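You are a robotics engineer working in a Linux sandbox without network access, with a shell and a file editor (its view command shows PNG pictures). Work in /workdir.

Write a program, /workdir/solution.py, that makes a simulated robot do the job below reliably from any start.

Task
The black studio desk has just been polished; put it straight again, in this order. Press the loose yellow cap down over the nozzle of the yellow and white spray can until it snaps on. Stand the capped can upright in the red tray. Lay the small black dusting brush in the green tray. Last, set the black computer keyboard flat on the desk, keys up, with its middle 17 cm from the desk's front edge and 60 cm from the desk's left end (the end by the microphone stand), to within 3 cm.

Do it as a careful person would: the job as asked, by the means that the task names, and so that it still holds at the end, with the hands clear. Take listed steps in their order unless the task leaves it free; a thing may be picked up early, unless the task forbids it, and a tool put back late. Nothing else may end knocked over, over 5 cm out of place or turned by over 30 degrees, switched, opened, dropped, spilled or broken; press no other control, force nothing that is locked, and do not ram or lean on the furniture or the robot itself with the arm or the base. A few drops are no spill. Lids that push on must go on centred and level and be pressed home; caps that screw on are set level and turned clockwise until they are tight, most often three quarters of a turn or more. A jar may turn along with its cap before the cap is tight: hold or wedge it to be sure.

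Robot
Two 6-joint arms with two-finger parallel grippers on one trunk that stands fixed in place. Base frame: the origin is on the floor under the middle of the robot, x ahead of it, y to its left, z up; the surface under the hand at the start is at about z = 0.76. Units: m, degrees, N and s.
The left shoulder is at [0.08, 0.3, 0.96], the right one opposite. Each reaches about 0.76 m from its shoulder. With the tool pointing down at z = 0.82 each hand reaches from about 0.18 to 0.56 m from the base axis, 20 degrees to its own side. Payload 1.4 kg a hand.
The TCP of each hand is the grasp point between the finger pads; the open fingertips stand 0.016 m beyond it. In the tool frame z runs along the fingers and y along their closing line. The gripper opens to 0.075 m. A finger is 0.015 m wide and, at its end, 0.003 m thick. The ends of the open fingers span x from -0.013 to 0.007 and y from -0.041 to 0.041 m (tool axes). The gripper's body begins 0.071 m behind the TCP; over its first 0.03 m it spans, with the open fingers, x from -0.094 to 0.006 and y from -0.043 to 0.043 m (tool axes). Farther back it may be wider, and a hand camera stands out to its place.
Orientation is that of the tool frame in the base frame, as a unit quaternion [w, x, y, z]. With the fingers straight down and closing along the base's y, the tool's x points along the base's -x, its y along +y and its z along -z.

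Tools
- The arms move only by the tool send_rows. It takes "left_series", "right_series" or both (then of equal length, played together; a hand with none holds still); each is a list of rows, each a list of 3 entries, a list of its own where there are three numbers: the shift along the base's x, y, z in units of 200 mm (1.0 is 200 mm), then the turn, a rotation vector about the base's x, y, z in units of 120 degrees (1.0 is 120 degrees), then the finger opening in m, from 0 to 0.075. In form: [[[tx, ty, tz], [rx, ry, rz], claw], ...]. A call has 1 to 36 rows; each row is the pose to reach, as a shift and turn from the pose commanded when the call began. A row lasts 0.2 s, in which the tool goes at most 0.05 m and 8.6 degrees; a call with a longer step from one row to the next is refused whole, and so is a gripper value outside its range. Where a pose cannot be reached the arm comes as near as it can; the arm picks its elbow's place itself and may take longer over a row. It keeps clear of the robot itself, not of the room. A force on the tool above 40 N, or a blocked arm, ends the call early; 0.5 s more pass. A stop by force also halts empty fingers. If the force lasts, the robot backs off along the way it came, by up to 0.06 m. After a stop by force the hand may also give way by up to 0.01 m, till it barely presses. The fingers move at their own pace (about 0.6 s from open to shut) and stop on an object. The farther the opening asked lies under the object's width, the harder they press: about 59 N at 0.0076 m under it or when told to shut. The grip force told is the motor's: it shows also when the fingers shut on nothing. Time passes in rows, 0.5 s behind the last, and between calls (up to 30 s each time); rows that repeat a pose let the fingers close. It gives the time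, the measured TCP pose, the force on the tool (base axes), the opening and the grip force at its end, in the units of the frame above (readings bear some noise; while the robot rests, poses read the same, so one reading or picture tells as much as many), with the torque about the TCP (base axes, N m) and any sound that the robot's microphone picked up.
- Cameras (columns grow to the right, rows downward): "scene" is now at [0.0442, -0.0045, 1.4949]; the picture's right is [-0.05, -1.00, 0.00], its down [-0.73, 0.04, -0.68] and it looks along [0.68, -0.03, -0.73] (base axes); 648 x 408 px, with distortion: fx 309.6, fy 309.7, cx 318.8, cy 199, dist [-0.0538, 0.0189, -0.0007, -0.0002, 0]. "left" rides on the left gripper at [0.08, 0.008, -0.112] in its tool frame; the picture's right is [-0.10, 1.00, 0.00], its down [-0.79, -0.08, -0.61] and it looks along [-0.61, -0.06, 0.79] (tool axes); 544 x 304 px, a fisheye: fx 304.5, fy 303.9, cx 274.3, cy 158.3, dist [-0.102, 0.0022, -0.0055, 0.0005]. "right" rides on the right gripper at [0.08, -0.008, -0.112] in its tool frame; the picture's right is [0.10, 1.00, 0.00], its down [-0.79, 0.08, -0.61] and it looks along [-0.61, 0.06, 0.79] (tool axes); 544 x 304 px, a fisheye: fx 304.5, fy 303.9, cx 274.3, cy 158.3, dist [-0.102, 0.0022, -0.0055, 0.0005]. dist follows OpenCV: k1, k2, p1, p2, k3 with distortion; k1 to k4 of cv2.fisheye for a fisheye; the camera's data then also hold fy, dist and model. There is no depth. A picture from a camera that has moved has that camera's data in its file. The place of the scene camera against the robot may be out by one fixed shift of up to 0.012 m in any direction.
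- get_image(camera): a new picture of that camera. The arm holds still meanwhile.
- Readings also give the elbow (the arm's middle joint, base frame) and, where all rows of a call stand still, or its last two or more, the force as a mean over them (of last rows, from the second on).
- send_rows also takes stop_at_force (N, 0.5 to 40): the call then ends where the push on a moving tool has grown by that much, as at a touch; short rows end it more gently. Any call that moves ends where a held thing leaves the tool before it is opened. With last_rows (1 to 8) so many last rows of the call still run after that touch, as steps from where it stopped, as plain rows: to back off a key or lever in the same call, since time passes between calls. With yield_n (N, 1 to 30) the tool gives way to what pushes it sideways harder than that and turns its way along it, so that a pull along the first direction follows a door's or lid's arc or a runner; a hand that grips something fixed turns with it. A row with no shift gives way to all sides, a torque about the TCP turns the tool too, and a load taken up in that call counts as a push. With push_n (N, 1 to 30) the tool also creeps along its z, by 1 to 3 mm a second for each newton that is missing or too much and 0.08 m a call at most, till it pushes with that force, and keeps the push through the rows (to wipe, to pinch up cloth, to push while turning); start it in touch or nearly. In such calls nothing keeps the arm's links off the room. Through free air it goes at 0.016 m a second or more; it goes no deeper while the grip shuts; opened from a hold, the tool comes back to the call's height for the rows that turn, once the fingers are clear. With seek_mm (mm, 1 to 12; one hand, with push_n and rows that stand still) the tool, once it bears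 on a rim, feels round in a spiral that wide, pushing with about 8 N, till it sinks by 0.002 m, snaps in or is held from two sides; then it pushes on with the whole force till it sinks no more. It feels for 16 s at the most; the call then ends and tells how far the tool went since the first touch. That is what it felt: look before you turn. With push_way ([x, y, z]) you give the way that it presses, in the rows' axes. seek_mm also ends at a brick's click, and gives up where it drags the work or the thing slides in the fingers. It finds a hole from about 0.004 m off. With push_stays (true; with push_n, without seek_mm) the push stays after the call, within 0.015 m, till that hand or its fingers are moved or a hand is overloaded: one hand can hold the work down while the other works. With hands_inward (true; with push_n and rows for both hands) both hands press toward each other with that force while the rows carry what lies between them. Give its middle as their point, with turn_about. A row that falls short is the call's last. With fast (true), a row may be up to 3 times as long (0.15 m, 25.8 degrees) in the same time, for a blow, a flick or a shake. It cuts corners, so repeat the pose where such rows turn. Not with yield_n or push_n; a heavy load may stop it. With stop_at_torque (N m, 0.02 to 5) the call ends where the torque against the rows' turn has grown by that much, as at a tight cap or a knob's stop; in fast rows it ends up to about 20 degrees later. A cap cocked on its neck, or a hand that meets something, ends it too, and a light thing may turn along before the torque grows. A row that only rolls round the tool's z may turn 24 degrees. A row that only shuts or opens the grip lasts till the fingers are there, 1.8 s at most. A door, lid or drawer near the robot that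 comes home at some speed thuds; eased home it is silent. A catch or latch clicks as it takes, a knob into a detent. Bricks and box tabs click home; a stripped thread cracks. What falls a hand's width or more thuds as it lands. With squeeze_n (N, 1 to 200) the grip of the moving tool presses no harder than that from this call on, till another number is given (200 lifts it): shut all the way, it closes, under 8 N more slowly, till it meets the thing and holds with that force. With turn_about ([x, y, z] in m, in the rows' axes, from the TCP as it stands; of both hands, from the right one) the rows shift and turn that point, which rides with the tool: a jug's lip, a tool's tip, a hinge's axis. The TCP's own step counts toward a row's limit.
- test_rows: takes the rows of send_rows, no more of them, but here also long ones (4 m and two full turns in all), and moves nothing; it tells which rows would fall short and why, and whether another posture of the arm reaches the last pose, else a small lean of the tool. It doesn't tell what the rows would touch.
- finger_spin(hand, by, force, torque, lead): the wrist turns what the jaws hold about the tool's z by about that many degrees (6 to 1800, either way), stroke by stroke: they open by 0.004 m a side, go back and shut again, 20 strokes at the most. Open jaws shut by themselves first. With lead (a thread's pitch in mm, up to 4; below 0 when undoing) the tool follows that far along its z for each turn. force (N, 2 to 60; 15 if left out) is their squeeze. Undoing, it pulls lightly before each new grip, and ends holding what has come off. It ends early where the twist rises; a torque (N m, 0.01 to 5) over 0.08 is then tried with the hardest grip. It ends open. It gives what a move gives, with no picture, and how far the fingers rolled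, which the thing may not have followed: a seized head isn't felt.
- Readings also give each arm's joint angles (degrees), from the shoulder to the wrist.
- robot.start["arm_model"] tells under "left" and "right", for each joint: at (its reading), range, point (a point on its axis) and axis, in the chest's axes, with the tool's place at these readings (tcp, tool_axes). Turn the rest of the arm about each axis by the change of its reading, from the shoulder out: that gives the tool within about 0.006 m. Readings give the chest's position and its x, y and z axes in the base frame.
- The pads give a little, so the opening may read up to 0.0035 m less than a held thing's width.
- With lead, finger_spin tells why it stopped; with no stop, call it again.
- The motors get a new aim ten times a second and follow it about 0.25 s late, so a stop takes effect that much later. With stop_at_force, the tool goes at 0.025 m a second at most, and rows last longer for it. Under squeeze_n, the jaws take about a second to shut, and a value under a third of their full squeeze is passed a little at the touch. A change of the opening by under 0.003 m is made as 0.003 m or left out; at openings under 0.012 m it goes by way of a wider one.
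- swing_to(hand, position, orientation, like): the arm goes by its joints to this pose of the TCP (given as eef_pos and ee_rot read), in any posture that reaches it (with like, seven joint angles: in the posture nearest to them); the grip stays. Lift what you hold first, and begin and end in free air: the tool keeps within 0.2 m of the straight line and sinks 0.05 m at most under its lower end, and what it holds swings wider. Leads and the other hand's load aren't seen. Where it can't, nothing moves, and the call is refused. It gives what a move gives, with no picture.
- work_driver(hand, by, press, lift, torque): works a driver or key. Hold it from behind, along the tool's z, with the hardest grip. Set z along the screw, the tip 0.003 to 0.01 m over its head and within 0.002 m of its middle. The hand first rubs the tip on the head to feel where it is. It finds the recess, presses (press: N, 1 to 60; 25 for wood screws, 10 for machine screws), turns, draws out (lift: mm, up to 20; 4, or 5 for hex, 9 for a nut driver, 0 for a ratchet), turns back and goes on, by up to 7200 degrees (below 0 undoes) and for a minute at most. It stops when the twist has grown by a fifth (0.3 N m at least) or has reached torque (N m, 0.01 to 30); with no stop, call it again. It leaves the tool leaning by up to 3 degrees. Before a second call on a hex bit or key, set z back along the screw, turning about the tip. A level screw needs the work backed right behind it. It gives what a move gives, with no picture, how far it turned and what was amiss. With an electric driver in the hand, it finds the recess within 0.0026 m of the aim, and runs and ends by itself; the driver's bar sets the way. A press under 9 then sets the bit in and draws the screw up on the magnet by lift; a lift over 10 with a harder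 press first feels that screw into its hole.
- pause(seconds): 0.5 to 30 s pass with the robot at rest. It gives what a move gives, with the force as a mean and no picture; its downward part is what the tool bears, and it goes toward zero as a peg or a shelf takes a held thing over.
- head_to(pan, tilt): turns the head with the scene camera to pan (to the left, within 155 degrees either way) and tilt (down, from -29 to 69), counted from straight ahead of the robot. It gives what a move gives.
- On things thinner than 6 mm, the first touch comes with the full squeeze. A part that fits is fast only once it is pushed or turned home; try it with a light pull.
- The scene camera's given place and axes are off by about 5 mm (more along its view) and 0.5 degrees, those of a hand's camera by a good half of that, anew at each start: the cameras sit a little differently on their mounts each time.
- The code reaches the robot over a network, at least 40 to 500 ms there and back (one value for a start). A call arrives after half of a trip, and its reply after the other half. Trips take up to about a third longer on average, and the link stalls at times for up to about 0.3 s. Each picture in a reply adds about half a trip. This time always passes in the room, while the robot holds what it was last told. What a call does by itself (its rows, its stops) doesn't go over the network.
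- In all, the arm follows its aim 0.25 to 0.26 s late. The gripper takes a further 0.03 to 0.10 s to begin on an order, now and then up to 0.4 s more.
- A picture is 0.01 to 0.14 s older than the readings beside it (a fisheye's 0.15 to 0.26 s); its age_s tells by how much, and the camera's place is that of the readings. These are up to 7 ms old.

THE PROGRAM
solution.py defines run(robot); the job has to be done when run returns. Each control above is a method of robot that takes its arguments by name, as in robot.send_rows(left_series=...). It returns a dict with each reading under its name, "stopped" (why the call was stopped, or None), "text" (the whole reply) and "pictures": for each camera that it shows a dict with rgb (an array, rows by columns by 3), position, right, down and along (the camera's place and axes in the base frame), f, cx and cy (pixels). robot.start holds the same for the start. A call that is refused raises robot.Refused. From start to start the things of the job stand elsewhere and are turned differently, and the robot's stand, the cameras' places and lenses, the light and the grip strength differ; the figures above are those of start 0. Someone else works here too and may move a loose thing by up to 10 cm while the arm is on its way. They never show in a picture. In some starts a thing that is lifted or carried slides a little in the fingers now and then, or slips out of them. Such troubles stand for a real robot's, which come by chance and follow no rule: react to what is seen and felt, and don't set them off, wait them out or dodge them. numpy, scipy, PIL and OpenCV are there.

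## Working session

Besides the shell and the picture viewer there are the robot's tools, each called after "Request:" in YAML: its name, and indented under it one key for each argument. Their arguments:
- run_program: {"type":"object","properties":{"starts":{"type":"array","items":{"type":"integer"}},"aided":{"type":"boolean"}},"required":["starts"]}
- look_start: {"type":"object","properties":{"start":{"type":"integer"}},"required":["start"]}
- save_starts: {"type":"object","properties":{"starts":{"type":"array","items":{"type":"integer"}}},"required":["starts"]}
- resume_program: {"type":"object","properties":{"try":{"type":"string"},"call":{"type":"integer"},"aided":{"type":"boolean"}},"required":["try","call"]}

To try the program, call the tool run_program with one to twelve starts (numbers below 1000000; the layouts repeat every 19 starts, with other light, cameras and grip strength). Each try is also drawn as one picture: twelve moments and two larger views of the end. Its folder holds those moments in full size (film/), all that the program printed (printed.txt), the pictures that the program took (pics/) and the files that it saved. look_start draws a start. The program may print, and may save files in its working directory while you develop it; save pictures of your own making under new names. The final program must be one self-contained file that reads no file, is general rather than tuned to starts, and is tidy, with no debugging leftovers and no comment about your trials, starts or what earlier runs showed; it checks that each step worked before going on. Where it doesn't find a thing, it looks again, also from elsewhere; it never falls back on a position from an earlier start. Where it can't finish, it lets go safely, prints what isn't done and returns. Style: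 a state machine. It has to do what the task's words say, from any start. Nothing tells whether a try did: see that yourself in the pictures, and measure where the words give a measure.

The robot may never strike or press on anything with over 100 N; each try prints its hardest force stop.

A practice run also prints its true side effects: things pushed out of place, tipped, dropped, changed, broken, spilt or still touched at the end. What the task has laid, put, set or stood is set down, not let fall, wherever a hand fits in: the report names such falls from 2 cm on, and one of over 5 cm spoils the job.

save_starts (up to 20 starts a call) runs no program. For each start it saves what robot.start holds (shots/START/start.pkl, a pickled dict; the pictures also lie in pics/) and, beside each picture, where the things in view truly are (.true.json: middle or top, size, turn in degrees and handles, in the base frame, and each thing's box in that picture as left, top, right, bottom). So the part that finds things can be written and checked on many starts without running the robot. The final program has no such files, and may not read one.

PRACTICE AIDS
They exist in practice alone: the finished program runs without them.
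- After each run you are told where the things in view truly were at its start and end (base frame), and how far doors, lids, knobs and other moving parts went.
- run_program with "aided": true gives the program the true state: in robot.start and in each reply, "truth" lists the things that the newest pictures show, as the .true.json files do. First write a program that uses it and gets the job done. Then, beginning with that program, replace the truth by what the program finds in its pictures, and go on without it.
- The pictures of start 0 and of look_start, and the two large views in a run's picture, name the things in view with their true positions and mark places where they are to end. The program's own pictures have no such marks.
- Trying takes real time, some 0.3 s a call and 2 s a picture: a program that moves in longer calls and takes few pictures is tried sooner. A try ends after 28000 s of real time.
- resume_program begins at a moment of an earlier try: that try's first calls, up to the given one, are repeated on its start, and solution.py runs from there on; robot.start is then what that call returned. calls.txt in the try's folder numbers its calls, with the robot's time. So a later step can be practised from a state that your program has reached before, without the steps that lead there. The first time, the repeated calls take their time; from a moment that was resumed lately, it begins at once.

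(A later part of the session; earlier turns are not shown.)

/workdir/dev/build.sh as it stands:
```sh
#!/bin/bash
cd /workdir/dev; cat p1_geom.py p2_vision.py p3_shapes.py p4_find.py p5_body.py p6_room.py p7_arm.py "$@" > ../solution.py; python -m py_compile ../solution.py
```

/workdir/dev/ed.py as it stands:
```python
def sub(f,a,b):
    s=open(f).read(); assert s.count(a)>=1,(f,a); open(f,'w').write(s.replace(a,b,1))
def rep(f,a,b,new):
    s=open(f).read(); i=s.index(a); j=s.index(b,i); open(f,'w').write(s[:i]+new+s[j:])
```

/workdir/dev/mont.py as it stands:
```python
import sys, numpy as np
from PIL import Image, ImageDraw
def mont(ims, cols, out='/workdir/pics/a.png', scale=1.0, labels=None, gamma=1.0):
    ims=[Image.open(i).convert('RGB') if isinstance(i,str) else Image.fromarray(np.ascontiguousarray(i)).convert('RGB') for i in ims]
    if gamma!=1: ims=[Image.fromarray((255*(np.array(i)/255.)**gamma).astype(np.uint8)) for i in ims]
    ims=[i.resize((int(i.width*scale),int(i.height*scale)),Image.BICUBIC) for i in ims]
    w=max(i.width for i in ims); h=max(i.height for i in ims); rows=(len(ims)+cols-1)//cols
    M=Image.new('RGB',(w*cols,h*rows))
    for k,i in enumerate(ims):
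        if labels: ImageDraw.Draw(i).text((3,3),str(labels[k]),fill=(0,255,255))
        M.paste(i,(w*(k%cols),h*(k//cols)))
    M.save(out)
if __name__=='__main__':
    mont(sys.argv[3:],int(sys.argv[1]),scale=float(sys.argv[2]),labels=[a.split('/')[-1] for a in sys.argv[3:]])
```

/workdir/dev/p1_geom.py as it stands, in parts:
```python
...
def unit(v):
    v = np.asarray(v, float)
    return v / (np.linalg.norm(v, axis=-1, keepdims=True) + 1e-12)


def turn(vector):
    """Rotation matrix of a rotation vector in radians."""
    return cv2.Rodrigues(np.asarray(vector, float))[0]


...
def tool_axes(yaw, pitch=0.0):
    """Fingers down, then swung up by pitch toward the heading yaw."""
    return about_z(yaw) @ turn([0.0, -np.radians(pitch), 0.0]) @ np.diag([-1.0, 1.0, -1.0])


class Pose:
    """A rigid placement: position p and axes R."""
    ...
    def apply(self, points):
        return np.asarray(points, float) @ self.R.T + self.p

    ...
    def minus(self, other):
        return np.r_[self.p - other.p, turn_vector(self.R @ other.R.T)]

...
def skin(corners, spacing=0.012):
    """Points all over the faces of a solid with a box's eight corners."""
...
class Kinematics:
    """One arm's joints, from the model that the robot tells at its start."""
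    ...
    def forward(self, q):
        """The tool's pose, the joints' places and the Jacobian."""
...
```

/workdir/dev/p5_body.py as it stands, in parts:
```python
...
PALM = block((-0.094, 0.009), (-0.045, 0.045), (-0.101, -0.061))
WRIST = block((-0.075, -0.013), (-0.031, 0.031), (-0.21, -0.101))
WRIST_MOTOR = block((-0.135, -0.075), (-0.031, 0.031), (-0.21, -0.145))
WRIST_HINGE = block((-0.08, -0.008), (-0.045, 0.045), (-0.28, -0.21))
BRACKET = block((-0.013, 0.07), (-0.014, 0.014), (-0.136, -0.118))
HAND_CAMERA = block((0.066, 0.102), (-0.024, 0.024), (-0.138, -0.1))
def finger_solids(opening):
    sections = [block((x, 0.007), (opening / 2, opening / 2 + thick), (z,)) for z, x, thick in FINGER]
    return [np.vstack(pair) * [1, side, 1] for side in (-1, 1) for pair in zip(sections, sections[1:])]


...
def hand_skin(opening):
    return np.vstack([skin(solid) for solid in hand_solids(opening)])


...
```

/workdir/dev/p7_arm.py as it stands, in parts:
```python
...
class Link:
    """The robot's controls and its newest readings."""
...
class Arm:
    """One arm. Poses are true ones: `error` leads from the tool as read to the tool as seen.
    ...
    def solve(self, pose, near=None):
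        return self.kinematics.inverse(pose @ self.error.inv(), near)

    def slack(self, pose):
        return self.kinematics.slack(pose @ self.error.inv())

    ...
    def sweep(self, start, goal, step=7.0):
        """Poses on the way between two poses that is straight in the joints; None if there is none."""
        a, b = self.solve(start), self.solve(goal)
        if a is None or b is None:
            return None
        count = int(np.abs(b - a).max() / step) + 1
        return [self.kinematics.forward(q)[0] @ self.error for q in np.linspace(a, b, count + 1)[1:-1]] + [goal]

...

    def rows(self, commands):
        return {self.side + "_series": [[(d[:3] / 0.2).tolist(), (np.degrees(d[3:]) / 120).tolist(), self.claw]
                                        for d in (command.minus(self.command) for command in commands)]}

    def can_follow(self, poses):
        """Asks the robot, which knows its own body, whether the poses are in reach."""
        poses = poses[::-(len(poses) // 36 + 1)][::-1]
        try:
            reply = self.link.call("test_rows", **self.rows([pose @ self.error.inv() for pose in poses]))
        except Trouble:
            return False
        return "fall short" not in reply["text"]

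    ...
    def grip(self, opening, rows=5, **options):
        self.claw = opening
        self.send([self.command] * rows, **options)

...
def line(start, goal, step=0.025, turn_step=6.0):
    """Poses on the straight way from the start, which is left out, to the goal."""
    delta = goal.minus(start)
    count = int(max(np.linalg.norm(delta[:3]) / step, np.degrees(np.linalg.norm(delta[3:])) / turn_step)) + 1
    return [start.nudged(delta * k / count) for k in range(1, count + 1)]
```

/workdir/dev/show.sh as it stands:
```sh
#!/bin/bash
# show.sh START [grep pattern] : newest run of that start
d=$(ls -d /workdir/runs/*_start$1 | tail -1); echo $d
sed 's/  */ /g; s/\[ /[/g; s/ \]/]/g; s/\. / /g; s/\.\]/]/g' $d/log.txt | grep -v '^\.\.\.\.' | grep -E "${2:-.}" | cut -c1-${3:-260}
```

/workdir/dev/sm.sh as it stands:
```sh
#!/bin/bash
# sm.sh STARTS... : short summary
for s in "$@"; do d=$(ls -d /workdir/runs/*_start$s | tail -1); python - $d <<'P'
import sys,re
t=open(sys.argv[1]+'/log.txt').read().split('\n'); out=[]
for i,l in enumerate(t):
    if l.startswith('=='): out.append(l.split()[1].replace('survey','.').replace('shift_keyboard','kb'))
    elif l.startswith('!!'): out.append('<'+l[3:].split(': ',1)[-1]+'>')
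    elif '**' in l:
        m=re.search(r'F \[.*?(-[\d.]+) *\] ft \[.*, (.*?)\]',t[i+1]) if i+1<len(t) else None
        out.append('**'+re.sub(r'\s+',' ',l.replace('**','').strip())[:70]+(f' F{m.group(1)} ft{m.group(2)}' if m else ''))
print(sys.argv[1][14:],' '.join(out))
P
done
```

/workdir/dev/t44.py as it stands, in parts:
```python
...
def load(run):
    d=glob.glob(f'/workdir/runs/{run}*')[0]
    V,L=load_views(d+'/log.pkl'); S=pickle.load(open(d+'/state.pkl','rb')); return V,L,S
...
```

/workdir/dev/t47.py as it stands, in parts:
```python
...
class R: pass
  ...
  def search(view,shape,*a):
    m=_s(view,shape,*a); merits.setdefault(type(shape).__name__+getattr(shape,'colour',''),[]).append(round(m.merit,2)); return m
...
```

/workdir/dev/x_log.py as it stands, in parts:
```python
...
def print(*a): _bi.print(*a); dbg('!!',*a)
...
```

```bash
cd /workdir/dev; ./sm.sh 6 9 10 12 14 18 | cut -c1-900; ./show.sh 6 . 150 | awk '/== lay_brush/{c=1} c' | sed -n 1,40p
```

```text
021_start6 . take_cap fetch_can put_down . take_cap bring_cap seat_cap press_cap **94 ['heard: snap'] F-22. ft18.0 lift_can stand_can . take_brush lay_brush **148 stopped in row 9 (right hand): the held thing left the tool; the c <the right arm stopped: stopped in row 9 (right hand): the held thing left the tool; the commanded pose is now the measured one> back_off . take_brush lay_brush . kb . kb <no clear way to the keyboard> back_off . kb <no clear way to the keyboard> back_off . kb <no clear way to the keyboard> back_off . kb <no clear way to the keyboard> back_off . kb <no clear way to the keyboard> back_off . kb <no clear way to the keyboard> back_off . kb <no clear way to the keyboard> back_off . kb <no clear way to the keyboard> back_off . kb <no clear way to the keyboard> back_off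 . kb <no clear way to the keyboard> back_off . kb <no clear way to the keyboard> back_off . give_up
021_start9 . take_cap fetch_can put_down . take_cap fetch_can put_down . take_cap fetch_can put_down . take_cap fetch_can put_down . take_cap bring_cap seat_cap press_cap **185 ['heard: snap'] F-20. ft16.7 lift_can stand_can . take_brush lay_brush . kb . kb . finish <The desk is put straight.>
021_start10 . take_cap <no clear way to the cap> back_off . take_cap bring_cap seat_cap press_cap **65 ['heard: snap'] F-16. ft13.8 lift_can stand_can . take_brush <the brush is not where it should be> back_off . take_brush lay_brush . kb <no clear way to the keyboard> back_off . kb <no clear way to the keyboard> back_off . kb <no clear way to the keyboard> back_off . kb <no clear way to the keyboard> back_off . kb <no clear way to the keyboard> back_off . kb <no clear way to the keyboard> back_off . kb <no clear way to the keyboard> back_off . kb <no clear way to the keyboard> back_off . kb <no clear way to the keyboard> back_off . kb <no clear way to the keyboard> back_off . kb <no clear way to the keyboard> back_off . kb <no clear way to the keyboard> back_off . give_up <keyboard not in its place>
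021_start12 . take_cap fetch_can put_down . take_cap bring_cap seat_cap press_cap **94 ['heard: snap'] F-20. ft18.5 lift_can stand_can . take_brush lay_brush . kb . kb <the left arm stopped: out of reach> back_off . kb <the left arm stopped: out of reach> back_off . kb <the left arm stopped: out of reach> back_off . kb <the left arm stopped: out of reach> back_off . kb . finish <The desk is put straight.>
021_start14 . take_cap fetch_can put_down . take_cap bring_cap seat_cap press_cap **95 ['heard: snap'] F-24. ft20.3 lift_can stand_can . take_brush lay_brush . kb . kb . finish <The desk is put straight.>
021_start18 . take_cap fetch_can put_down . take_cap bring_cap seat_cap press_cap **90 ['heard: snap'] F-16. ft15.7 lift_can stand_can <the red tray is not where it should be> back_off . stand_can . take_brush <the brush is not where it should be> back_off . take_brush lay_brush . kb <no clear way to the keyboard> back_off . kb <no clear way to the keyboard> back_off . kb <no clear way to the keyboard> back_off . kb <no clear way to the keyboard> back_off . kb <no clear way to the keyboard> back_off . kb <no clear way to the keyboard> back_off . kb <no clear way to the keyboard> back_off . kb <no clear way to the keyboard> back_off . kb <no clear way to the keyboard> back_off . kb <no clear way to the keyboard> back_off . kb <no clear way to the keyboard> back_off . kb <no clear way to the keyboard> back_off . give_up <keyboard not in its place>
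== lay_brush 147 t 159.9
 ** 148 stopped in row 9 (right hand): the held thing left the tool; the commanded pose is now the measured one []
 148 r [367 -304 831] miss [0 0 0 0 0 0] w11.8
!! lay_brush: the right arm stopped: stopped in row 9 (right hand): the held thing left the tool; the commanded pose is now the measured one
== back_off 149 t 163.0
 149 r [367 -303 831] miss [0.5 -0.5 0.1 0 -0.1 -0.1] w0.0
 151 r [347 -304 887] miss [-0.3 0.5 -0.2 0.1 -0 0.2] w75.0
== survey 152 t 167.6
 153 r [320 -449 1000] miss [-0.1 -0.8 -0.2 -0.2 -0 0.1] w75.0
 S {'desk': (248, 856, 0), 'keyboard': (314, 375, -1), 'can': (486, -186, 153), 'red tray': (480, -186, -90), 'green tray': (438, -305, -1), 'brush': 
== take_brush 158 t 175.0
 160 r [282 -274 823] miss [-0.8 -1.3 -1.2 -0 0.2 -0.3] w47.7
 L 162 err [-4.1 -7.2 0.9 0.8 -0.6 -0.6] can [486 -186 763] 1.0/0.0 red [480 -186 760] 0.9/0.9 gre [438 -305 760] 1.0/0.6 bru [329 -281 760] 0.0/0.8 
 163 r [300 -278 833] miss [1.8 0.3 2.9 0.1 -0.4 0] w47.7
 164 r [314 -280 813] miss [0.2 0.5 0.3 0.2 -0 -0.2] w47.7
 L 166 err [-3.6 -6.4 -0.2 0.9 -0.6 -0.8] can [485 -185 763] 1.0/0.0 red [480 -186 760] 0.9/0.9 gre [438 -305 760] 1.0/0.5 bru [329 -281 760] 0.8/0.8 
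 167 r [331 -282 788] miss [-2 1.1 -1.2 0.1 0.3 0.3] w47.7
 L 169 err [-4.6 -6.7 0.3 0.6 -0.6 -0.7] can [485 -185 763] 1.0/0.0 red [480 -186 760] 0.9/0.9 gre [439 -305 760] 1.0/0.4 bru [329 -281 760] 1.0/0.9 
 171 r [328 -280 832] miss [2.6 -1.1 0.4 -0.2 -0.3 -0.3] w27.5
 L 173 err [-3.7 -7.9 0.3 0.8 -0.5 -0.3] can [485 -184 763] 1.0/1.0 red [481 -186 760] 0.9/0.9 gre [439 -306 760] 1.0/1.0 bru [323 -280 804] 1.0/0.9 t
== lay_brush 174 t 195.2
 175 r [442 -307 833] miss [0.5 -0.1 -0.4 -0 -0.2 0.1] w27.5
 L 177 err [-4.4 -6.7 -0.2 0.7 -0.2 -0.8] can [484 -185 763] 1.0/1.0 red [481 -186 760] 0.9/1.0 gre [438 -306 760] 1.0/1.0 bru? [438 -306 806] 1.0/0.7
 178 r [443 -308 821] miss [-1.2 0.2 -0.6 0.1 -0.3 0.2] w27.5
 L 180 err [-4.4 -6.8 -0.3 0.8 -0.1 -0.9] can [484 -185 763] 1.0/0.9 red [482 -185 760] 0.9/1.0 gre [438 -306 760] 0.9/1.0 bru [439 -307 794] 1.0/0.7 
 181 r [439 -309 804] miss [2.7 1.8 2 0.3 0 -0.1] w27.5
 182 r [443 -308 806] miss [-0.7 0.5 -0.4 -0.1 -0.1 -0.2] w27.5
 183 r [441 -308 793] miss [1 0.4 -0 -0 0.1 -0.3] w27.5
 184 r [440 -308 790] miss [1.9 0.8 -1.5 -0 -0.2 0.1] F [-0 -0 -3] w27.5
 185 r [440 -308 791] miss [-0.4 0.3 -0.5 0 0.1 0] w27.5
 187 r [413 -306 844] miss [-2.3 -1 -1.6 0 0.4 -0.1] w47.7
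== survey 188 t 209.1
 189 r [320 -452 1002] miss [-0.5 1.6 -2.5 0.1 0.7 0.5] w47.7
 S {'desk': (250, 856, 0), 'keyboard': (314, 375, -1), 'can': (485, -186, 153), 'red tray': (479, -186, -90), 'green tray': (437, -306, -1), 'brush': 
== shift_keyboard 194 t 217.4
 196 l [317 625 845] miss [0.1 2.3 -3.5 -0.5 0.2 0.3] w0.0
 197 l [318 628 827] miss [-0.3 -1.3 -0.8 0 0 -0.1] w0.0
 200 l [317 628 791] miss [0.6 -1.3 -1.3 -0.1 0.1 -0.1] w0.0
 201 l [318 627 778] miss [-0.4 -0.5 -9.6 0.2 -0.1 0.1] F [-0 -0 -3] w0.0
 202 l [317 625 782] miss [0.8 2.2 6.8 1 -0.5 -0.2] w0.0
```

```bash
cd /workdir/dev; python - <<'E'
import pickle,collections
for s in (6,10,18,12):
    L=pickle.load(open(f'../runs/021_start{s}/log.pkl','rb'))
    T=[(i,r['text']) for i,(c,r) in enumerate(L) if c=='test_rows']
    print(s,len(T))
    bad=[(i,t) for i,t in T if 'fall short' in t]
    print(len(bad),[i for i,_ in bad][:30])
    for i,t in bad[:3]+bad[-2:]: print('  ',i,t[:420].replace('\n',' | '))
    for i,(c,r) in enumerate(L):
        if c=='send_rows' and 'out of reach' in r['text']: print('OOR',i,[l for l in r['text'].split('\n') if 'reach' in l or 'left_eef' in l or 'left_joint' in l])
print(L[0][1]['arm_model']['left'])
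E
```

```text
6 151
133 [130, 234, 235, 236, 237, 238, 239, 240, 241, 242, 243, 244, 245, 251, 252, 253, 254, 255, 256, 257, 258, 259, 260, 261, 262, 268, 269, 270, 271, 272]
   130 right hand would fall short: row 13 (row 13: the arm would meet the robot's body; short by 0.021 m and 0.0 degrees; another posture of the arm reaches the last pose)
   234 left hand would fall short: row 20 (row 20: the arm would meet the robot's body; short by 0.023 m and 0.0 degrees; another posture of the arm reaches the last pose)
   235 left hand would fall short: row 20, 21, 22 (row 20: the arm would meet the robot's body; short by 0.013 m and 308.0 degrees; another posture of the arm reaches the last pose)
   414 left hand would fall short: row 19, 20, 21, 22, 23, 24 (row 19: joint 6 at its end (1 is at the shoulder); short by 0.011 m and 157.0 degrees; another posture of the arm reaches the last pose)
   415 left hand would fall short: row 24, 25 (row 24: the arm would meet the robot's body; short by 0.039 m and 0.0 degrees; another posture of the arm reaches the last pose)
10 157
144 [152, 153, 154, 155, 156, 157, 158, 159, 160, 161, 162, 163, 169, 170, 171, 172, 173, 174, 175, 176, 177, 178, 179, 180, 186, 187, 188, 189, 190, 191]
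   152 left hand would fall short: row 21 (row 21: joint 6 at its end (1 is at the shoulder); short by 0.031 m and 190.0 degrees; another posture of the arm reaches the last pose)
   153 left hand would fall short: row 21 (row 21: joint 6 at its end (1 is at the shoulder); short by 0.031 m and 191.0 degrees; another posture of the arm reaches the last pose)
   154 left hand would fall short: row 21 (row 21: joint 6 at its end (1 is at the shoulder); short by 0.03 m and 192.0 degrees; another posture of the arm reaches the last pose)
   349 left hand would fall short: row 21 (row 21: joint 6 at its end (1 is at the shoulder); short by 0.03 m and 189.0 degrees; another posture of the arm reaches the last pose)
   350 left hand would fall short: row 17, 18, 19, 20, 21, 22, 23, 24 (row 17: joint 6 at its end (1 is at the shoulder); short by 0.023 m and 155.0 degrees; another posture of the arm reaches the last pose)
18 161
144 [181, 182, 183, 184, 185, 186, 187, 188, 189, 190, 191, 192, 198, 199, 200, 201, 202, 203, 204, 205, 206, 207, 208, 209, 215, 216, 217, 218, 219, 220]
   181 left hand would fall short: row 18, 19, 20, 21, 22 (row 18: joint 6 at its end (1 is at the shoulder); short by 0.012 m and 142.0 degrees; another posture of the arm reaches the last pose)
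   182 left hand would fall short: row 20, 21, 22 (row 20: joint 6 at its end (1 is at the shoulder); short by 0.011 m and 162.0 degrees; another posture of the arm reaches the last pose)
   183 left hand would fall short: row 17, 18, 19, 20, 21 (row 17: joint 6 at its end (1 is at the shoulder); short by 0.013 m and 142.0 degrees; another posture of the arm reaches the last pose)
   378 left hand would fall short: row 22, 23, 24 (row 22: joint 6 at its end (1 is at the shoulder); short by 0.016 m and 182.0 degrees; another posture of the arm reaches the last pose)
   379 left hand would fall short: row 19, 20, 21, 22, 23 (row 19: joint 6 at its end (1 is at the shoulder); short by 0.015 m and 159.0 degrees; another posture of the arm reaches the last pose)
12 29
4 [202, 215, 252, 253]
   202 left hand would fall short: row 14, 15, 16, 17, 18 (row 14: joint 6 at its end (1 is at the shoulder); short by 0.009 m and 118.0 degrees; another posture of the arm reaches the last pose)
   215 left hand would fall short: row 14, 15, 16, 17, 18 (row 14: joint 6 at its end (1 is at the shoulder); short by 0.009 m and 118.0 degrees; another posture of the arm reaches the last pose)
   252 left hand would fall short: row 17 (row 17: the arm would meet the robot's body; short by 0.01 m and 0.0 degrees; another posture of the arm reaches the last pose)
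   252 left hand would fall short: row 17 (row 17: the arm would meet the robot's body; short by 0.01 m and 0.0 degrees; another posture of the arm reaches the last pose)
   253 left hand would fall short: row 14, 15, 16, 17, 18 (row 14: joint 6 at its end (1 is at the shoulder); short by 0.009 m and 118.0 degrees; another posture of the arm reaches the last pose)
OOR 208 ['left_eef_pos: [0.259, 0.3002, 0.8087]', 'left_joint angles: [-15.4, -17.7, 0.0, 165.9, 17.1, 86.3, 106.0]', "left hand out of reach, approached as far as the arm can: row 3 (row 3: the arm would meet the robot's body; short by 0.012 m and 0.0 degrees)"]
OOR 221 ['left_eef_pos: [0.2597, 0.3005, 0.8075]', 'left_joint angles: [-16.0, -16.7, 0.0, 165.6, 16.6, 85.9, 105.4]', "left hand out of reach, approached as far as the arm can: row 3 (row 3: the arm would meet the robot's body; short by 0.011 m and 0.0 degrees)"]
OOR 233 ['left_eef_pos: [0.2593, 0.302, 0.8027]', 'left_joint angles: [-16.1, -15.2, 0.0, 166.2, 14.7, 86.2, 105.4]', "left hand out of reach, approached as far as the arm can: row 3 (row 3: the arm would meet the robot's body; short by 0.009 m and 0.0 degrees)"]
OOR 245 ['left_eef_pos: [0.2582, 0.3008, 0.8121]', 'left_joint angles: [-15.9, -18.6, 0.0, 165.1, 19.2, 86.1, 105.7]', "left hand out of reach, approached as far as the arm can: row 2 (row 2: the arm would meet the robot's body; short by 0.006 m and 0.0 degrees)"]
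{'at': [0.33, 26.66, 0.0, 93.39, 59.9, 90.46, -0.32], 'range': [[-148.0, 173.0], [-88.0, 118.0], [0.0, 0.0], [2.0, 175.0], [-88.0, 88.0], [2.0, 178.0], [-118.0, 118.0]], 'point': [[0.06, 0.3, -0.0409], [0.08, 0.2999, 0.0], [0.08, 0.2999, 0.0], [0.1984, 0.2992, 0.2359], [0.4406, 0.2978, 0.1652], [0.4801, 0.2976, 0.0912], [0.4406, 0.2981, 0.0559]], 'axis': [[0.0, 0.0, -1.0], [0.0057, 1.0, 0.0], [0.0, 0.0, 0.0], [0.0057, 1.0, 0.0], [0.0057, 1.0, 0.0], [1.0, -0.0057, 0.0008], [-0.0008, -0.008, 1.0]], 'slides': [False, False, False, False, False, False, False], 'tcp': [0.3968, 0.2996, -0.0752], 'tool_axes': [[-0.9999, 0.0113, -0.0007], [0.0113, 0.9999, 0.008], [0.0008, 0.008, -1.0]]}
```

```bash
cd /workdir/dev; python - <<'E'
from ed import *
rep('p7_arm.py','    def rows(self','    def can_follow','''    def rows(self, commands):
        rows, spin = [], np.zeros(3)
        for command in commands:
            shift, nearest = np.split(command.minus(self.command), 2)
            other_way = nearest - 2 * np.pi * unit(nearest)
            spin = other_way if np.linalg.norm(other_way - spin) < np.linalg.norm(nearest - spin) else nearest
            rows.append([(shift / 0.2).tolist(), (np.degrees(spin) / 120).tolist(), self.claw])
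        return {self.side + "_series": rows}

''')
E
cat > e7.py <<'E'
import pickle,re
def run(robot):
    link=Link(robot); right,arm=Arm(link,'right'),Arm(link,'left'); rng=np.random.default_rng(0); out=[]
    arm.grip(0.0,3)
    while len(out)<260:
        y=rng.uniform(-0.02,0.55); facing=rng.choice(range(-150,151,30)); back=rng.choice((25,15,6,-4,-14)); lean=rng.choice(range(-40,41,10))
        axes=turn(np.radians(lean)*np.eye(3)[0])@turn(-np.radians(back)*np.eye(3)[1])@tool_axes(facing)
        z=rng.choice((0.78,0.78,0.84))
        poses=[Pose([x,y,z],axes) for x in np.arange(0.36,0.11,-0.01)]
        qs=[];q=None
        for p in poses:
            q=arm.solve(p,q)
            if q is None or arm.slack(p)<1: break
            qs.append(q)
        if len(qs)<8: continue
        sw=arm.sweep(arm.aim,poses[0],16)
        if sw is None or len(sw)>11: continue
        r=robot.test_rows(**arm.rows(sw+poses[1:len(qs)]))
        out.append((y,facing,back,lean,z,len(sw),np.array(qs),r['text']))
    pickle.dump((out,robot.start['arm_model']),open('e7.pkl','wb'))
E
./build.sh e7.py
```

```text
(no output)
```

Request:
run_program:
  starts: [0]

```text
start 0: the program ran to its end; ended at 41 s after 261 calls; force stops 0; side effects: none; picture: runs/022_start0/film.png
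truly, at the start (base frame, m): furniture polish can middle [0.547, -0.022, 0.857], turned 81.0 degrees; reject tray top [0.53, -0.13, 0.763], turned -90.0 degrees; dusting brush middle [0.413, -0.145, 0.777], turned -149.0 degrees; tested tray top [0.48, -0.25, 0.763], turned 0.0 degrees; computer keyboard middle [0.418, 0.46, 0.768], turned -91.0 degrees; studio desk middle [0.71, -0.522, 0.384], turned -90.0 degrees; keypad five key middle [0.406, 0.297, 0.784], slid to -0.0 (shut 0.0, open 0.004); keypad two key middle [0.387, 0.297, 0.784], slid to -0.0 (shut 0.0, open 0.004); keypad six key middle [0.405, 0.278, 0.784], slid to -0.0 (shut 0.0, open 0.004); keypad four key middle [0.406, 0.315, 0.784], slid to -0.0 (shut 0.0, open 0.004); keypad three key middle [0.387, 0.278, 0.784], slid to -0.0 (shut 0.0, open 0.004); keypad one key middle [0.387, 0.315, 0.784], slid to -0.0 (shut 0.0, open 0.004); keypad eight key middle [0.424, 0.296, 0.784], slid to -0.0 (shut 0.0, open 0.004); keypad zero key middle [0.368, 0.306, 0.784], slid to -0.0 (shut 0.0, open 0.004); keypad nine key middle [0.424, 0.278, 0.784], slid to -0.0 (shut 0.0, open 0.004); keypad seven key middle [0.425, 0.315, 0.784], slid to -0.0 (shut 0.0, open 0.004)
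truly, at the end (base frame, m): furniture polish can middle [0.547, -0.022, 0.857], turned 81.0 degrees; reject tray top [0.53, -0.13, 0.763], turned -90.0 degrees; dusting brush middle [0.413, -0.145, 0.777], turned -149.0 degrees; tested tray top [0.48, -0.25, 0.763], turned 0.0 degrees; computer keyboard middle [0.418, 0.46, 0.768], turned -91.0 degrees; studio desk middle [0.71, -0.522, 0.384], turned -90.0 degrees; keypad five key middle [0.406, 0.297, 0.784], slid to -0.0 (shut 0.0, open 0.004); keypad two key middle [0.387, 0.297, 0.784], slid to -0.0 (shut 0.0, open 0.004); keypad four key middle [0.406, 0.315, 0.784], slid to -0.0 (shut 0.0, open 0.004); keypad six key middle [0.405, 0.278, 0.784], slid to -0.0 (shut 0.0, open 0.004); keypad one key middle [0.387, 0.315, 0.784], slid to -0.0 (shut 0.0, open 0.004); keypad three key middle [0.387, 0.278, 0.784], slid to -0.0 (shut 0.0, open 0.004); keypad eight key middle [0.424, 0.296, 0.784], slid to -0.0 (shut 0.0, open 0.004); keypad zero key middle [0.368, 0.306, 0.784], slid to -0.0 (shut 0.0, open 0.004); keypad seven key middle [0.425, 0.315, 0.784], slid to -0.0 (shut 0.0, open 0.004); keypad nine key middle [0.424, 0.278, 0.784], slid to -0.0 (shut 0.0, open 0.004)
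truly, parts that move: keypad five key slides from 0 (shut) to 4 (open) mm: -0 at the start, -0 to -0 on the way, -0 at the end; keypad two key slides from 0 (shut) to 4 (open) mm: -0 at the start, -0 to -0 on the way, -0 at the end; keypad six key slides from 0 (shut) to 4 (open) mm: -0 at the start, -0 to -0 on the way, -0 at the end; keypad four key slides from 0 (shut) to 4 (open) mm: -0 at the start, -0 to -0 on the way, -0 at the end; keypad three key slides from 0 (shut) to 4 (open) mm: -0 at the start, -0 to -0 on the way, -0 at the end; keypad one key slides from 0 (shut) to 4 (open) mm: -0 at the start, -0 to -0 on the way, -0 at the end; keypad eight key slides from 0 (shut) to 4 (open) mm: -0 at the start, -0 to -0 on the way, -0 at the end; keypad zero key slides from 0 (shut) to 4 (open) mm: -0 at the start, -0 to -0 on the way, -0 at the end
```

```bash
cd /workdir/dev; cat > t48.py <<'E'
from lib import *
import re
out,M=pickle.load(open('../runs/022_start0/e7.pkl','rb')); K=Kinematics(M['left'],np.array([0,0,.96]))
rows=[]
for y,f,b,l,z,n,qs,t in out:
    m=re.search(r'\(row (\d+): ([^;]*);',t)
    k=int(m.group(1))-n if m else None
    rows.append((y,f,b,l,z,qs,k,m.group(2) if m else 'ok'))
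print(collections.Counter(r[-1] for r in rows))
if __name__=='__main__':
  for r in sorted(rows,key=lambda r:r[0]):
    y,f,b,l,z,qs,k,why=r
    if k is not None and 'body' in why and z<.8:
        q=qs[max(k,0)]; tool,J,_=K.forward(q)
        print('%.2f %4d %3d %3d  x %.2f'%(y,f,b,l,.36-.01*k),q.round().astype(int),(J[3]*100).round().astype(int),(J[4]*100).round().astype(int))
E
python t48.py | awk 'NR==1||NR%2==0' | head -60
```

```text
Counter({"the arm would meet the robot's body": 204, 'ok': 56})
-0.02  -90  -4  10  x 0.19 [ 70  48  87  56  90 -20] [ 21 -11 101] [ 21 -13  93]
-0.01 -150  15  10  x 0.27 [ 70  42 101  41 107 -80] [ 19  -7 100] [ 20 -10  92]
-0.01  -30   6 -20  x 0.25 [ 53  28 121  12  83  25] [ 26   4 102] [29 -1 96]
0.00  -90   6 -20  x 0.20 [ 66  20 131   7  88 -22] [ 17   4 102] [20 -2 96]
0.01  -90  15  10  x 0.22 [ 72  40 102  42 107 -18] [ 18  -7 100] [ 19 -10  93]
0.02    0 -14  10  x 0.16 [ 59  39 105  51  83  60] [ 25  -3 100] [26 -4 92]
0.02  -30   6 -40  x 0.26 [ 40  23 141 -16  65  20] [25 14 99] [31  9 95]
0.02 -120  15 -40  x 0.25 [ 58  17 155 -34  84 -54] [16 14 98] [20  7 95]
0.03 -150   6 -20  x 0.26 [ 58  17 140   2  85 -90] [ 19   9 101] [22  4 95]
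0.05 -120   6  10  x 0.24 [ 66  35 111  41 100 -54] [ 20  -3 101] [22 -5 93]
0.05 -150  -4   0  x 0.25 [ 59  26 121  35  87 -91] [ 22   3 102] [24 -1 95]
0.06    0  25  10  x 0.30 [ 52  28 119  24 115  48] [ 26   4 102] [29  0 95]
0.07 -120 -14 -20  x 0.20 [ 52  15 139  19  67 -69] [ 21  10 102] [24  6 95]
0.08  -60  -4 -10  x 0.19 [ 54  19 133  22  81  -6] [ 22   8 102] [25  4 95]
0.09  -60  -4  10  x 0.19 [ 60  32 117  42  92   0] [ 23   1 101] [24 -1 93]
0.09   60 -14 -20  x 0.17 [ 34  17 150  14  66  92] [23 18 99] [26 16 91]
0.10   30  25   0  x 0.30 [ 41  15 140   5 106  68] [ 25  14 102] [29 10 96]
0.12   90 -14 -40  x 0.18 [ 16  26 159   0  48  99] [23 25 95] [26 24 87]
0.12 -150  -4   0  x 0.25 [ 51  17 136  30  87 -99] [ 23  10 102] [25  7 95]
0.13  -90  15   0  x 0.22 [ 62  15 142  16 103 -29] [ 17   9 101] [20  5 95]
0.13 -120 -14  10  x 0.22 [ 53  28 123  46  85 -67] [ 25   5 101] [26  3 93]
0.14  -60  -4  40  x 0.19 [ 61  50 104  65 104   8] [25 -4 94] [24 -2 86]
0.15  -30 -14   0  x 0.16 [ 44  20 137  33  80  13] [ 25  12 100] [27 10 92]
0.16   60  15  40  x 0.25 [ 52  28 126  50 126 115] [ 25   6 100] [25  5 92]
0.16   30  -4  20  x 0.17 [ 47  18 138  42 100  79] [ 23  11 101] [25 10 93]
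0.17   30  25  30  x 0.30 [ 43  22 132  26 128  67] [ 26  11 101] [29  8 94]
0.18   30   6 -40  x 0.19 [ -3  15 166  -6  50  31] [20 31 97] [25 31 90]
0.19   60   6 -10  x 0.20 [ 18  -3 164  10  82  79] [ 19  26 101] [24 24 94]
0.19    0  15  20  x 0.28 [ 37  20 133  26 115  34] [ 28  13 102] [31 11 94]
0.20 -150  15  20  x 0.27 [ 53  19 146  22 114 -98] [20 12 99] [21  9 91]
0.21 -150 -14  40  x 0.23 [ 51  39 122  60 102 -89] [26  5 95] [25  6 87]
0.22  -30 -14  20  x 0.16 [ 41  25 137  41  95  15] [26 13 98] [26 12 90]
0.22 -150 -14  40  x 0.23 [ 50  38 124  59 103 -90] [26  6 95] [25  7 87]
0.22  -90 -14   0  x 0.18 [ 37  11 148  33  82 -54] [ 23  17 101] [25 16 93]
0.22    0  25 -20  x 0.30 [  5   6 157 -11  74  13] [ 24  29 100] [30 28 96]
0.23    0 -14 -30  x 0.16 [ -2  18 152  28  62 -10] [26 31 98] [28 31 90]
0.25    0  25   0  x 0.30 [ 13   4 154  -3  96  12] [ 24  26 102] [30 24 97]
0.25  -90   6  20  x 0.21 [ 47  15 150  26 108 -42] [20 14 99] [22 13 91]
0.26   30 -14  40  x 0.21 [ 29  33 128  54 115  72] [32 15 97] [32 16 89]
0.26  -60   6  10  x 0.20 [ 36   5 156  20 102 -25] [ 21  20 101] [24 17 94]
0.27   60   6 -20  x 0.20 [-24   6 161  16  69  37] [ 21  37 100] [24 38 92]
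0.29  -60  25 -10  x 0.25 [  6 -12 171  -6  84 -50] [ 17  29 101] [24 28 96]
0.30  120  -4   0  x 0.23 [-14   0 157  27  91 106] [ 22  34 102] [26 35 94]
0.31  120  25 -20  x 0.26 [-39  12 169 -10  60  88] [16 38 97] [20 41 91]
0.32 -120  15  40  x 0.25 [ 41  28 156  13 130 -78] [20 18 95] [21 16 86]
0.32    0  15  20  x 0.28 [ 10   9 149   9 112   5] [ 26  26 101] [32 25 95]
0.32   90  25 -40  x 0.25 [-52  32 150  14  46  41] [19 47 94] [20 48 86]
0.33   30  25 -10  x 0.30 [-20   8 153  -2  73  15] [ 24  37 101] [30 39 95]
0.34   90   6   0  x 0.21 [-31  -4 162  17  87  59] [ 19  38 102] [23 40 95]
0.34  150   6 -40  x 0.26 [-48  31 140  37  60  96] [23 49 95] [23 49 87]
0.35    0 -14  30  x 0.16 [  7  19 151  30 117  15] [27 27 98] [28 27 90]
0.36  -60  -4  30  x 0.19 [ 18  18 155  21 117 -38] [24 24 97] [26 24 89]
0.37   90 -14  40  x 0.18 [  0   8 156  34 128 102] [ 24  30 100] [26 30 92]
0.37   60  15  30  x 0.25 [ -7  -3 164  -2 116  44] [ 20  32 101] [26 33 96]
0.39  150  15 -30  x 0.27 [-55  26 142  28  61  95] [20 50 97] [21 51 89]
0.39  -60  25 -20  x 0.22 [ -46   -3  162   16   59 -100] [ 17  41 102] [20 44 95]
0.41   90   6  10  x 0.21 [-43  -1 158  12  93  46] [ 18  41 102] [22 45 96]
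0.41  -60  -4 -30  x 0.18 [ -47   19  138   49   73 -112] [ 24  49 101] [24 49 92]
0.42    0  25 -20  x 0.20 [-58  10 149  24  58 -54] [ 17  48 101] [19 51 94]
```

```bash
cd /workdir/dev; cat > t49.py <<'E'
from t48 import *
from scipy.optimize import minimize
parts=dict(f=np.vstack([skin(s) for s in finger_solids(0)]),palm=skin(PALM),wrist=skin(WRIST),motor=skin(WRIST_MOTOR),hinge=skin(WRIST_HINGE),br=skin(BRACKET),cam=skin(HAND_CAMERA))
B=[];OK=[]
for y,f,b,l,z,qs,k,why in rows:
    if k is not None and k>0: B.append((y,f,b,l,K.forward(qs[k])[0],K.forward(qs[k-1])[0]))
    elif k is None: OK.append(K.forward(qs[-1])[0])
print(len(B),len(OK))
import matplotlib; matplotlib.use('Agg')
E
cat > t49.py <<'E'
from t48 import *
B=[];OK=[]
for y,f,b,l,z,qs,k,why in rows:
    if k is not None and k>0: B.append((y,f,b,l,K.forward(qs[k])[0],K.forward(qs[k-1])[0])); OK.append(B[-1][-1])
    elif k is None: OK.append(K.forward(qs[-1])[0])
S=hand_skin(0.0)
# picture: all points of the hand at the last free poses, side view (x,z) for three y bands, and plan
ims=[]
for y0,y1 in ((-.15,.12),(.12,.22),(.22,.38),(.38,.7)):
    im=np.full((400,300,3),255,np.uint8)
    for p in OK:
        P=p.apply(S); P=P[(P[:,1]>y0)&(P[:,1]<y1)]
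        u=(P[:,0]*1000).astype(int); v=((1.12-P[:,2])*1000).astype(int); m=(u>=0)&(u<300)&(v>=0)&(v<400); im[v[m],u[m]]=(0,0,0)
    for x in range(0,300,50): cv2.line(im,(x,0),(x,399),(0,0,255),1)
    for z in range(20,400,50): cv2.line(im,(0,z),(299,z),(255,128,0),1)
    ims.append(im)
cv2.imwrite('/workdir/pics/a.png',np.hstack(ims))
E
python t49.py
```

```text
Counter({"the arm would meet the robot's body": 204, 'ok': 56})
```

View /workdir/pics/a.png

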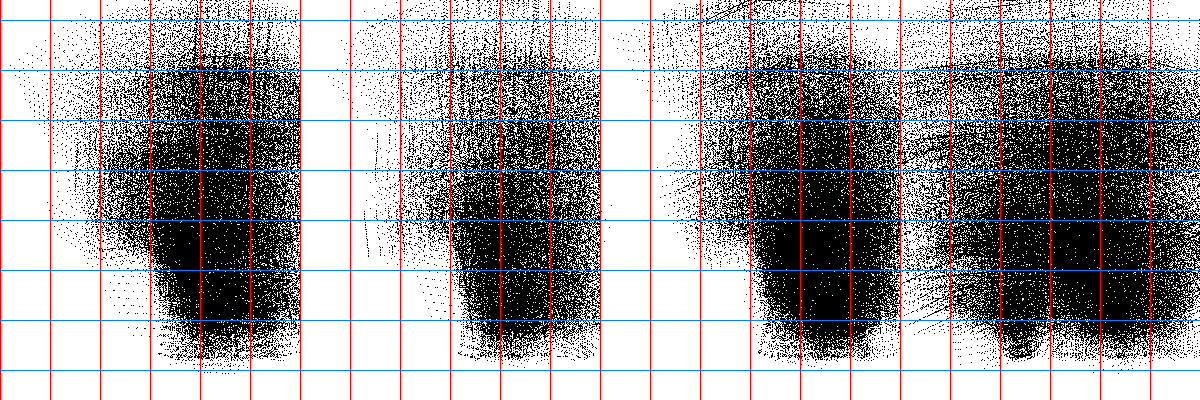

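```bash
cd /workdir/dev; cat > t50.py <<'E'
from t48 import *
from scipy.optimize import minimize
S=hand_skin(0.0)
D=[]
for y,f,b,l,z,qs,k,why in rows:
    if k is not None and k>0: D.append((1,y,f,b,l,K.forward(qs[k])[0].apply(S),K.forward(qs[k-1])[0].apply(S)))
    elif k is None: D.append((0,y,f,b,l,None,K.forward(qs[-1])[0].apply(S)))
def dist(P,p):
    d=P-p[:3]; return (np.linalg.norm(np.maximum(d,0),axis=1)+np.minimum(d.max(1),0)).min()-p[3]
def cost(p):
    c=0
    for h,y,f,b,l,A,F in D:
        c+=np.log1p((min(dist(F,p),0)/.01)**2)
        if h: c+=np.log1p((max(dist(A,p),0)/.01)**2)
    return c
r=minimize(cost,[.14,.40,.87,0.015],method='Nelder-Mead',options=dict(maxfev=300)); p=r.x; print(p,r.fun)
a=np.array([dist(A,p) for h,*_,A,F in D if h]); f=np.array([dist(F,p) for h,*_,A,F in D])
print('first blocked',np.percentile(a,[0,5,25,50,75,90,95,100])*1000); print('last free',np.percentile(f,[0,5,25,50,75,95])*1000)
for h,y,fa,b,l,A,F in D:
    if h and dist(A,p)>.015: print('%.2f'%y,fa,b,l,round(dist(A,p)*1000),A[:,0].min().round(3))
E
python t50.py
```

```text
Counter({"the arm would meet the robot's body": 204, 'ok': 56})
[ 0.1892  0.4611  0.8886 -0.0335] 26.63582335460675
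first blocked [-46.137  -12.8088  -7.3518  -4.4969  -0.0593   3.1666   3.9904  26.2737]
last free [-40.1454  -4.7396   1.005    5.2582   9.9635  47.3485]
0.35 0 15 40 23 0.096
0.31 -30 25 0 20 0.061
0.46 90 25 0 25 -0.019
0.30 0 -4 -20 26 0.095
```

```bash
cd /workdir/dev; ./show.sh 9 '^ S' 170 | sed -n 2,6p; ./show.sh 10 '^ S|^ L|==|!!' 330 | awk '/take_cap/&&n++<1||/^ S/&&m++<2; /== take_brush/{c=1} c&&k++<9' | cut -c1-300; ./show.sh 18 '^ S|^ L|==|!!' 300 | awk '/== stand_can/{c=1} c&&k++<22'
```

```text
 S {'desk': (300, 857, 0), 'keyboard': (366, 360, -1), 'can': (559, -54, 172), 'cap': (404, -50, 168), 'red tray': (534, -180, -90), 'green tray': (486, -300, 0), 'brush'
 S {'can': (359, -244, 148), 'cap': (405, -51, 169), 'red tray': (539, -182, -88), 'green tray': (484, -299, -1), 'brush': (408, -183, -52), 'desk': (292, 849, 1), 'keybo
 S {'desk': (293, 849, 0), 'keyboard': (363, 352, 0), 'can': (363, -254, 147), 'cap': (405, -50, 168), 'red tray': (539, -180, -88), 'green tray': (485, -299, 0), 'brush'
 S {'desk': (293, 849, 0), 'keyboard': (363, 352, 0), 'can': (360, -252, 147), 'cap': (405, -50, 168), 'red tray': (539, -181, -88), 'green tray': (485, -298, 0), 'brush'
 S {'desk': (293, 849, 0), 'keyboard': (363, 352, 0), 'can': (362, -252, 147), 'cap': (405, -50, 168), 'red tray': (539, -180, -88), 'green tray': (484, -297, 0), 'brush'
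 S {'desk': (289, 860, -1), 'keyboard': (341, 225, -1), 'can': (436, -153, 167), 'cap': (402, -52, 167), 'red tray': (532, -183, -90), 'green tray': (482, -302, 0), 'brush': (352, -285, 23)} off [0.1123 0.0333] spare -0.0887 -0.1262
== take_cap 16 t 21.8
 S {'can': (435, -153, 168), 'cap': (403, -52, 168), 'red tray': (533, -184, 84), 'green tray': (483, -304, -1), 'brush': (352, -285, 23), 'desk': (299, 850, 0), 'keyboard': (353, 217, -1)} off [0.1156 0.0326] spare -0.0923 -0.1267
== take_brush 101 t 130.4
 L 105 err [-1 0.8 -1 -0.9 -1.3 -0] can [534 -184 763] 1.0/1.0 red [532 -185 760] 1.0/1.0 gre [483 -303 760] 0.9/0.6 bru! [352 -285 760] 0.1/0.3 
!! take_brush: the brush is not where it should be
== back_off 106 t 139.0
== survey 106 t 139.0
 S {'desk': (301, 852, -1), 'keyboard': (352, 217, -1), 'can': (533, -184, 155), 'red tray': (530, -184, -89), 'green tray': (480, -302, -2), 'brush': (378, -213, 24)} off [0.1121 0.0327] spare 0.0055 -0.1009
== take_brush 112 t 149.7
 L 116 err [-0.4 2.9 -1.4 -0.6 -0.6 0.5] can [533 -184 763] 1.0/1.0 red [531 -184 760] 1.0/0.9 gre [480 -303 760] 1.0/1.0 bru [378 -213 760] 1.0/0.9 
 L 121 err [0.7 2.9 -2.6 -0.6 -0.3 0.2] can [532 -184 763] 1.0/1.0 red [531 -184 760] 1.0/0.8 gre [480 -303 760] 0.0/1.0 bru [378 -213 760] 0.0/0.9 
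== stand_can 100 t 152.6
 L 103 err [-1.4 -0.7 -1.9 -1.1 0.8 -2.8] can [527 -214 806] 1.0/1.0 tilt 0.3 red? [525 -213 760] 0.1/0.0 gre [485 -351 760] 1.0/0.0 bru [401 -262 760] 1.0/0.0 inhand [82.1 -1.9 176.1]
!! stand_can: the red tray is not where it should be
== back_off 104 t 154.8
== survey 105 t 158.0
 S {'can': (324, -454, -30), 'desk': (291, 802, 1), 'keyboard': (362, 201, 0), 'red tray': (539, -233, -88), 'green tray': (486, -352, 1), 'brush': (401, -262, -21)} off [0.1046 0.0021] spare -0.2156 -0.0851
== stand_can 111 t 167.8
 L 114 err [-1.1 -2.4 -2.6 -1.1 0.9 -2.9] can [538 -233 807] 1.0/1.0 tilt 0.2 red [538 -233 760] 0.7/0.0 gre [486 -351 760] 1.0/0.0 bru [401 -262 760] 1.0/0.0 inhand [81.8 -1.8 176]
 L 119 err [-0.9 -1.8 -2.5 -1 0.9 -2.9] can [539 -233 795] 1.0/1.0 tilt 0.2 red [538 -233 760] 0.8/0.0 gre [486 -351 760] 1.0/0.0 bru [401 -263 760] 1.0/0.0 inhand [81.7 -1.8 176]
== survey 126 t 193.0
 S {'desk': (291, 802, 1), 'keyboard': (362, 201, 0), 'can': (540, -233, 151), 'red tray': (535, -232, -89), 'green tray': (487, -352, 1), 'brush': (402, -263, -21)} off [0.1045 0.0022] spare 0.0030 -0.0857
== take_brush 132 t 203.1
 L 136 err [-0.6 -2.6 -0.8 -0.9 -0.1 -3] can [540 -233 763] 1.0/0.0 red [535 -232 760] 1.0/1.0 gre [486 -352 760] 0.0/0.8 bru! [403 -263 760] 0.0/0.1 
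!! take_brush: the brush is not where it should be
== back_off 137 t 213.5
== survey 137 t 213.5
 S {'desk': (291, 801, 1), 'keyboard': (362, 201, 0), 'can': (541, -233, 151), 'red tray': (535, -232, -89), 'green tray': (487, -352, 0), 'brush': (399, -192, -18)} off [0.1044 0.0019] spare 0.0026 -0.1518
== take_brush 143 t 225.4
 L 147 err [-2.7 -1.3 -1.1 -0.9 -0 -2.4] can [540 -233 763] 1.0/1.0 red? [535 -233 760] 0.0/0.9 gre [488 -351 760] 0.0/1.0 bru [399 -192 760] 0.0/1.0 
 L 151 err [-2.3 0.4 0.3 -0.6 -0.5 -2.4] can [540 -233 763] 1.0/1.0 gre [488 -351 760] 0.0/1.0 bru [399 -192 760] 0.0/1.0 
 L 156 err [-2.8 0.1 -0.5 -0.2 0 -2.5] can [540 -233 763] 1.0/1.0 gre [489 -351 760] 0.0/1.0 bru [398 -192 760] 0.0/1.0 
 L 160 err [-1.1 0.9 -3.2 0 0.5 -2.5] can? [540 -233 763] 1.0/0.0 gre [488 -352 760] 0.0/0.9 bru [399 -194 804] 0.0/1.0 tilt 0.5 inhand [8 -0.9 27.2]
```

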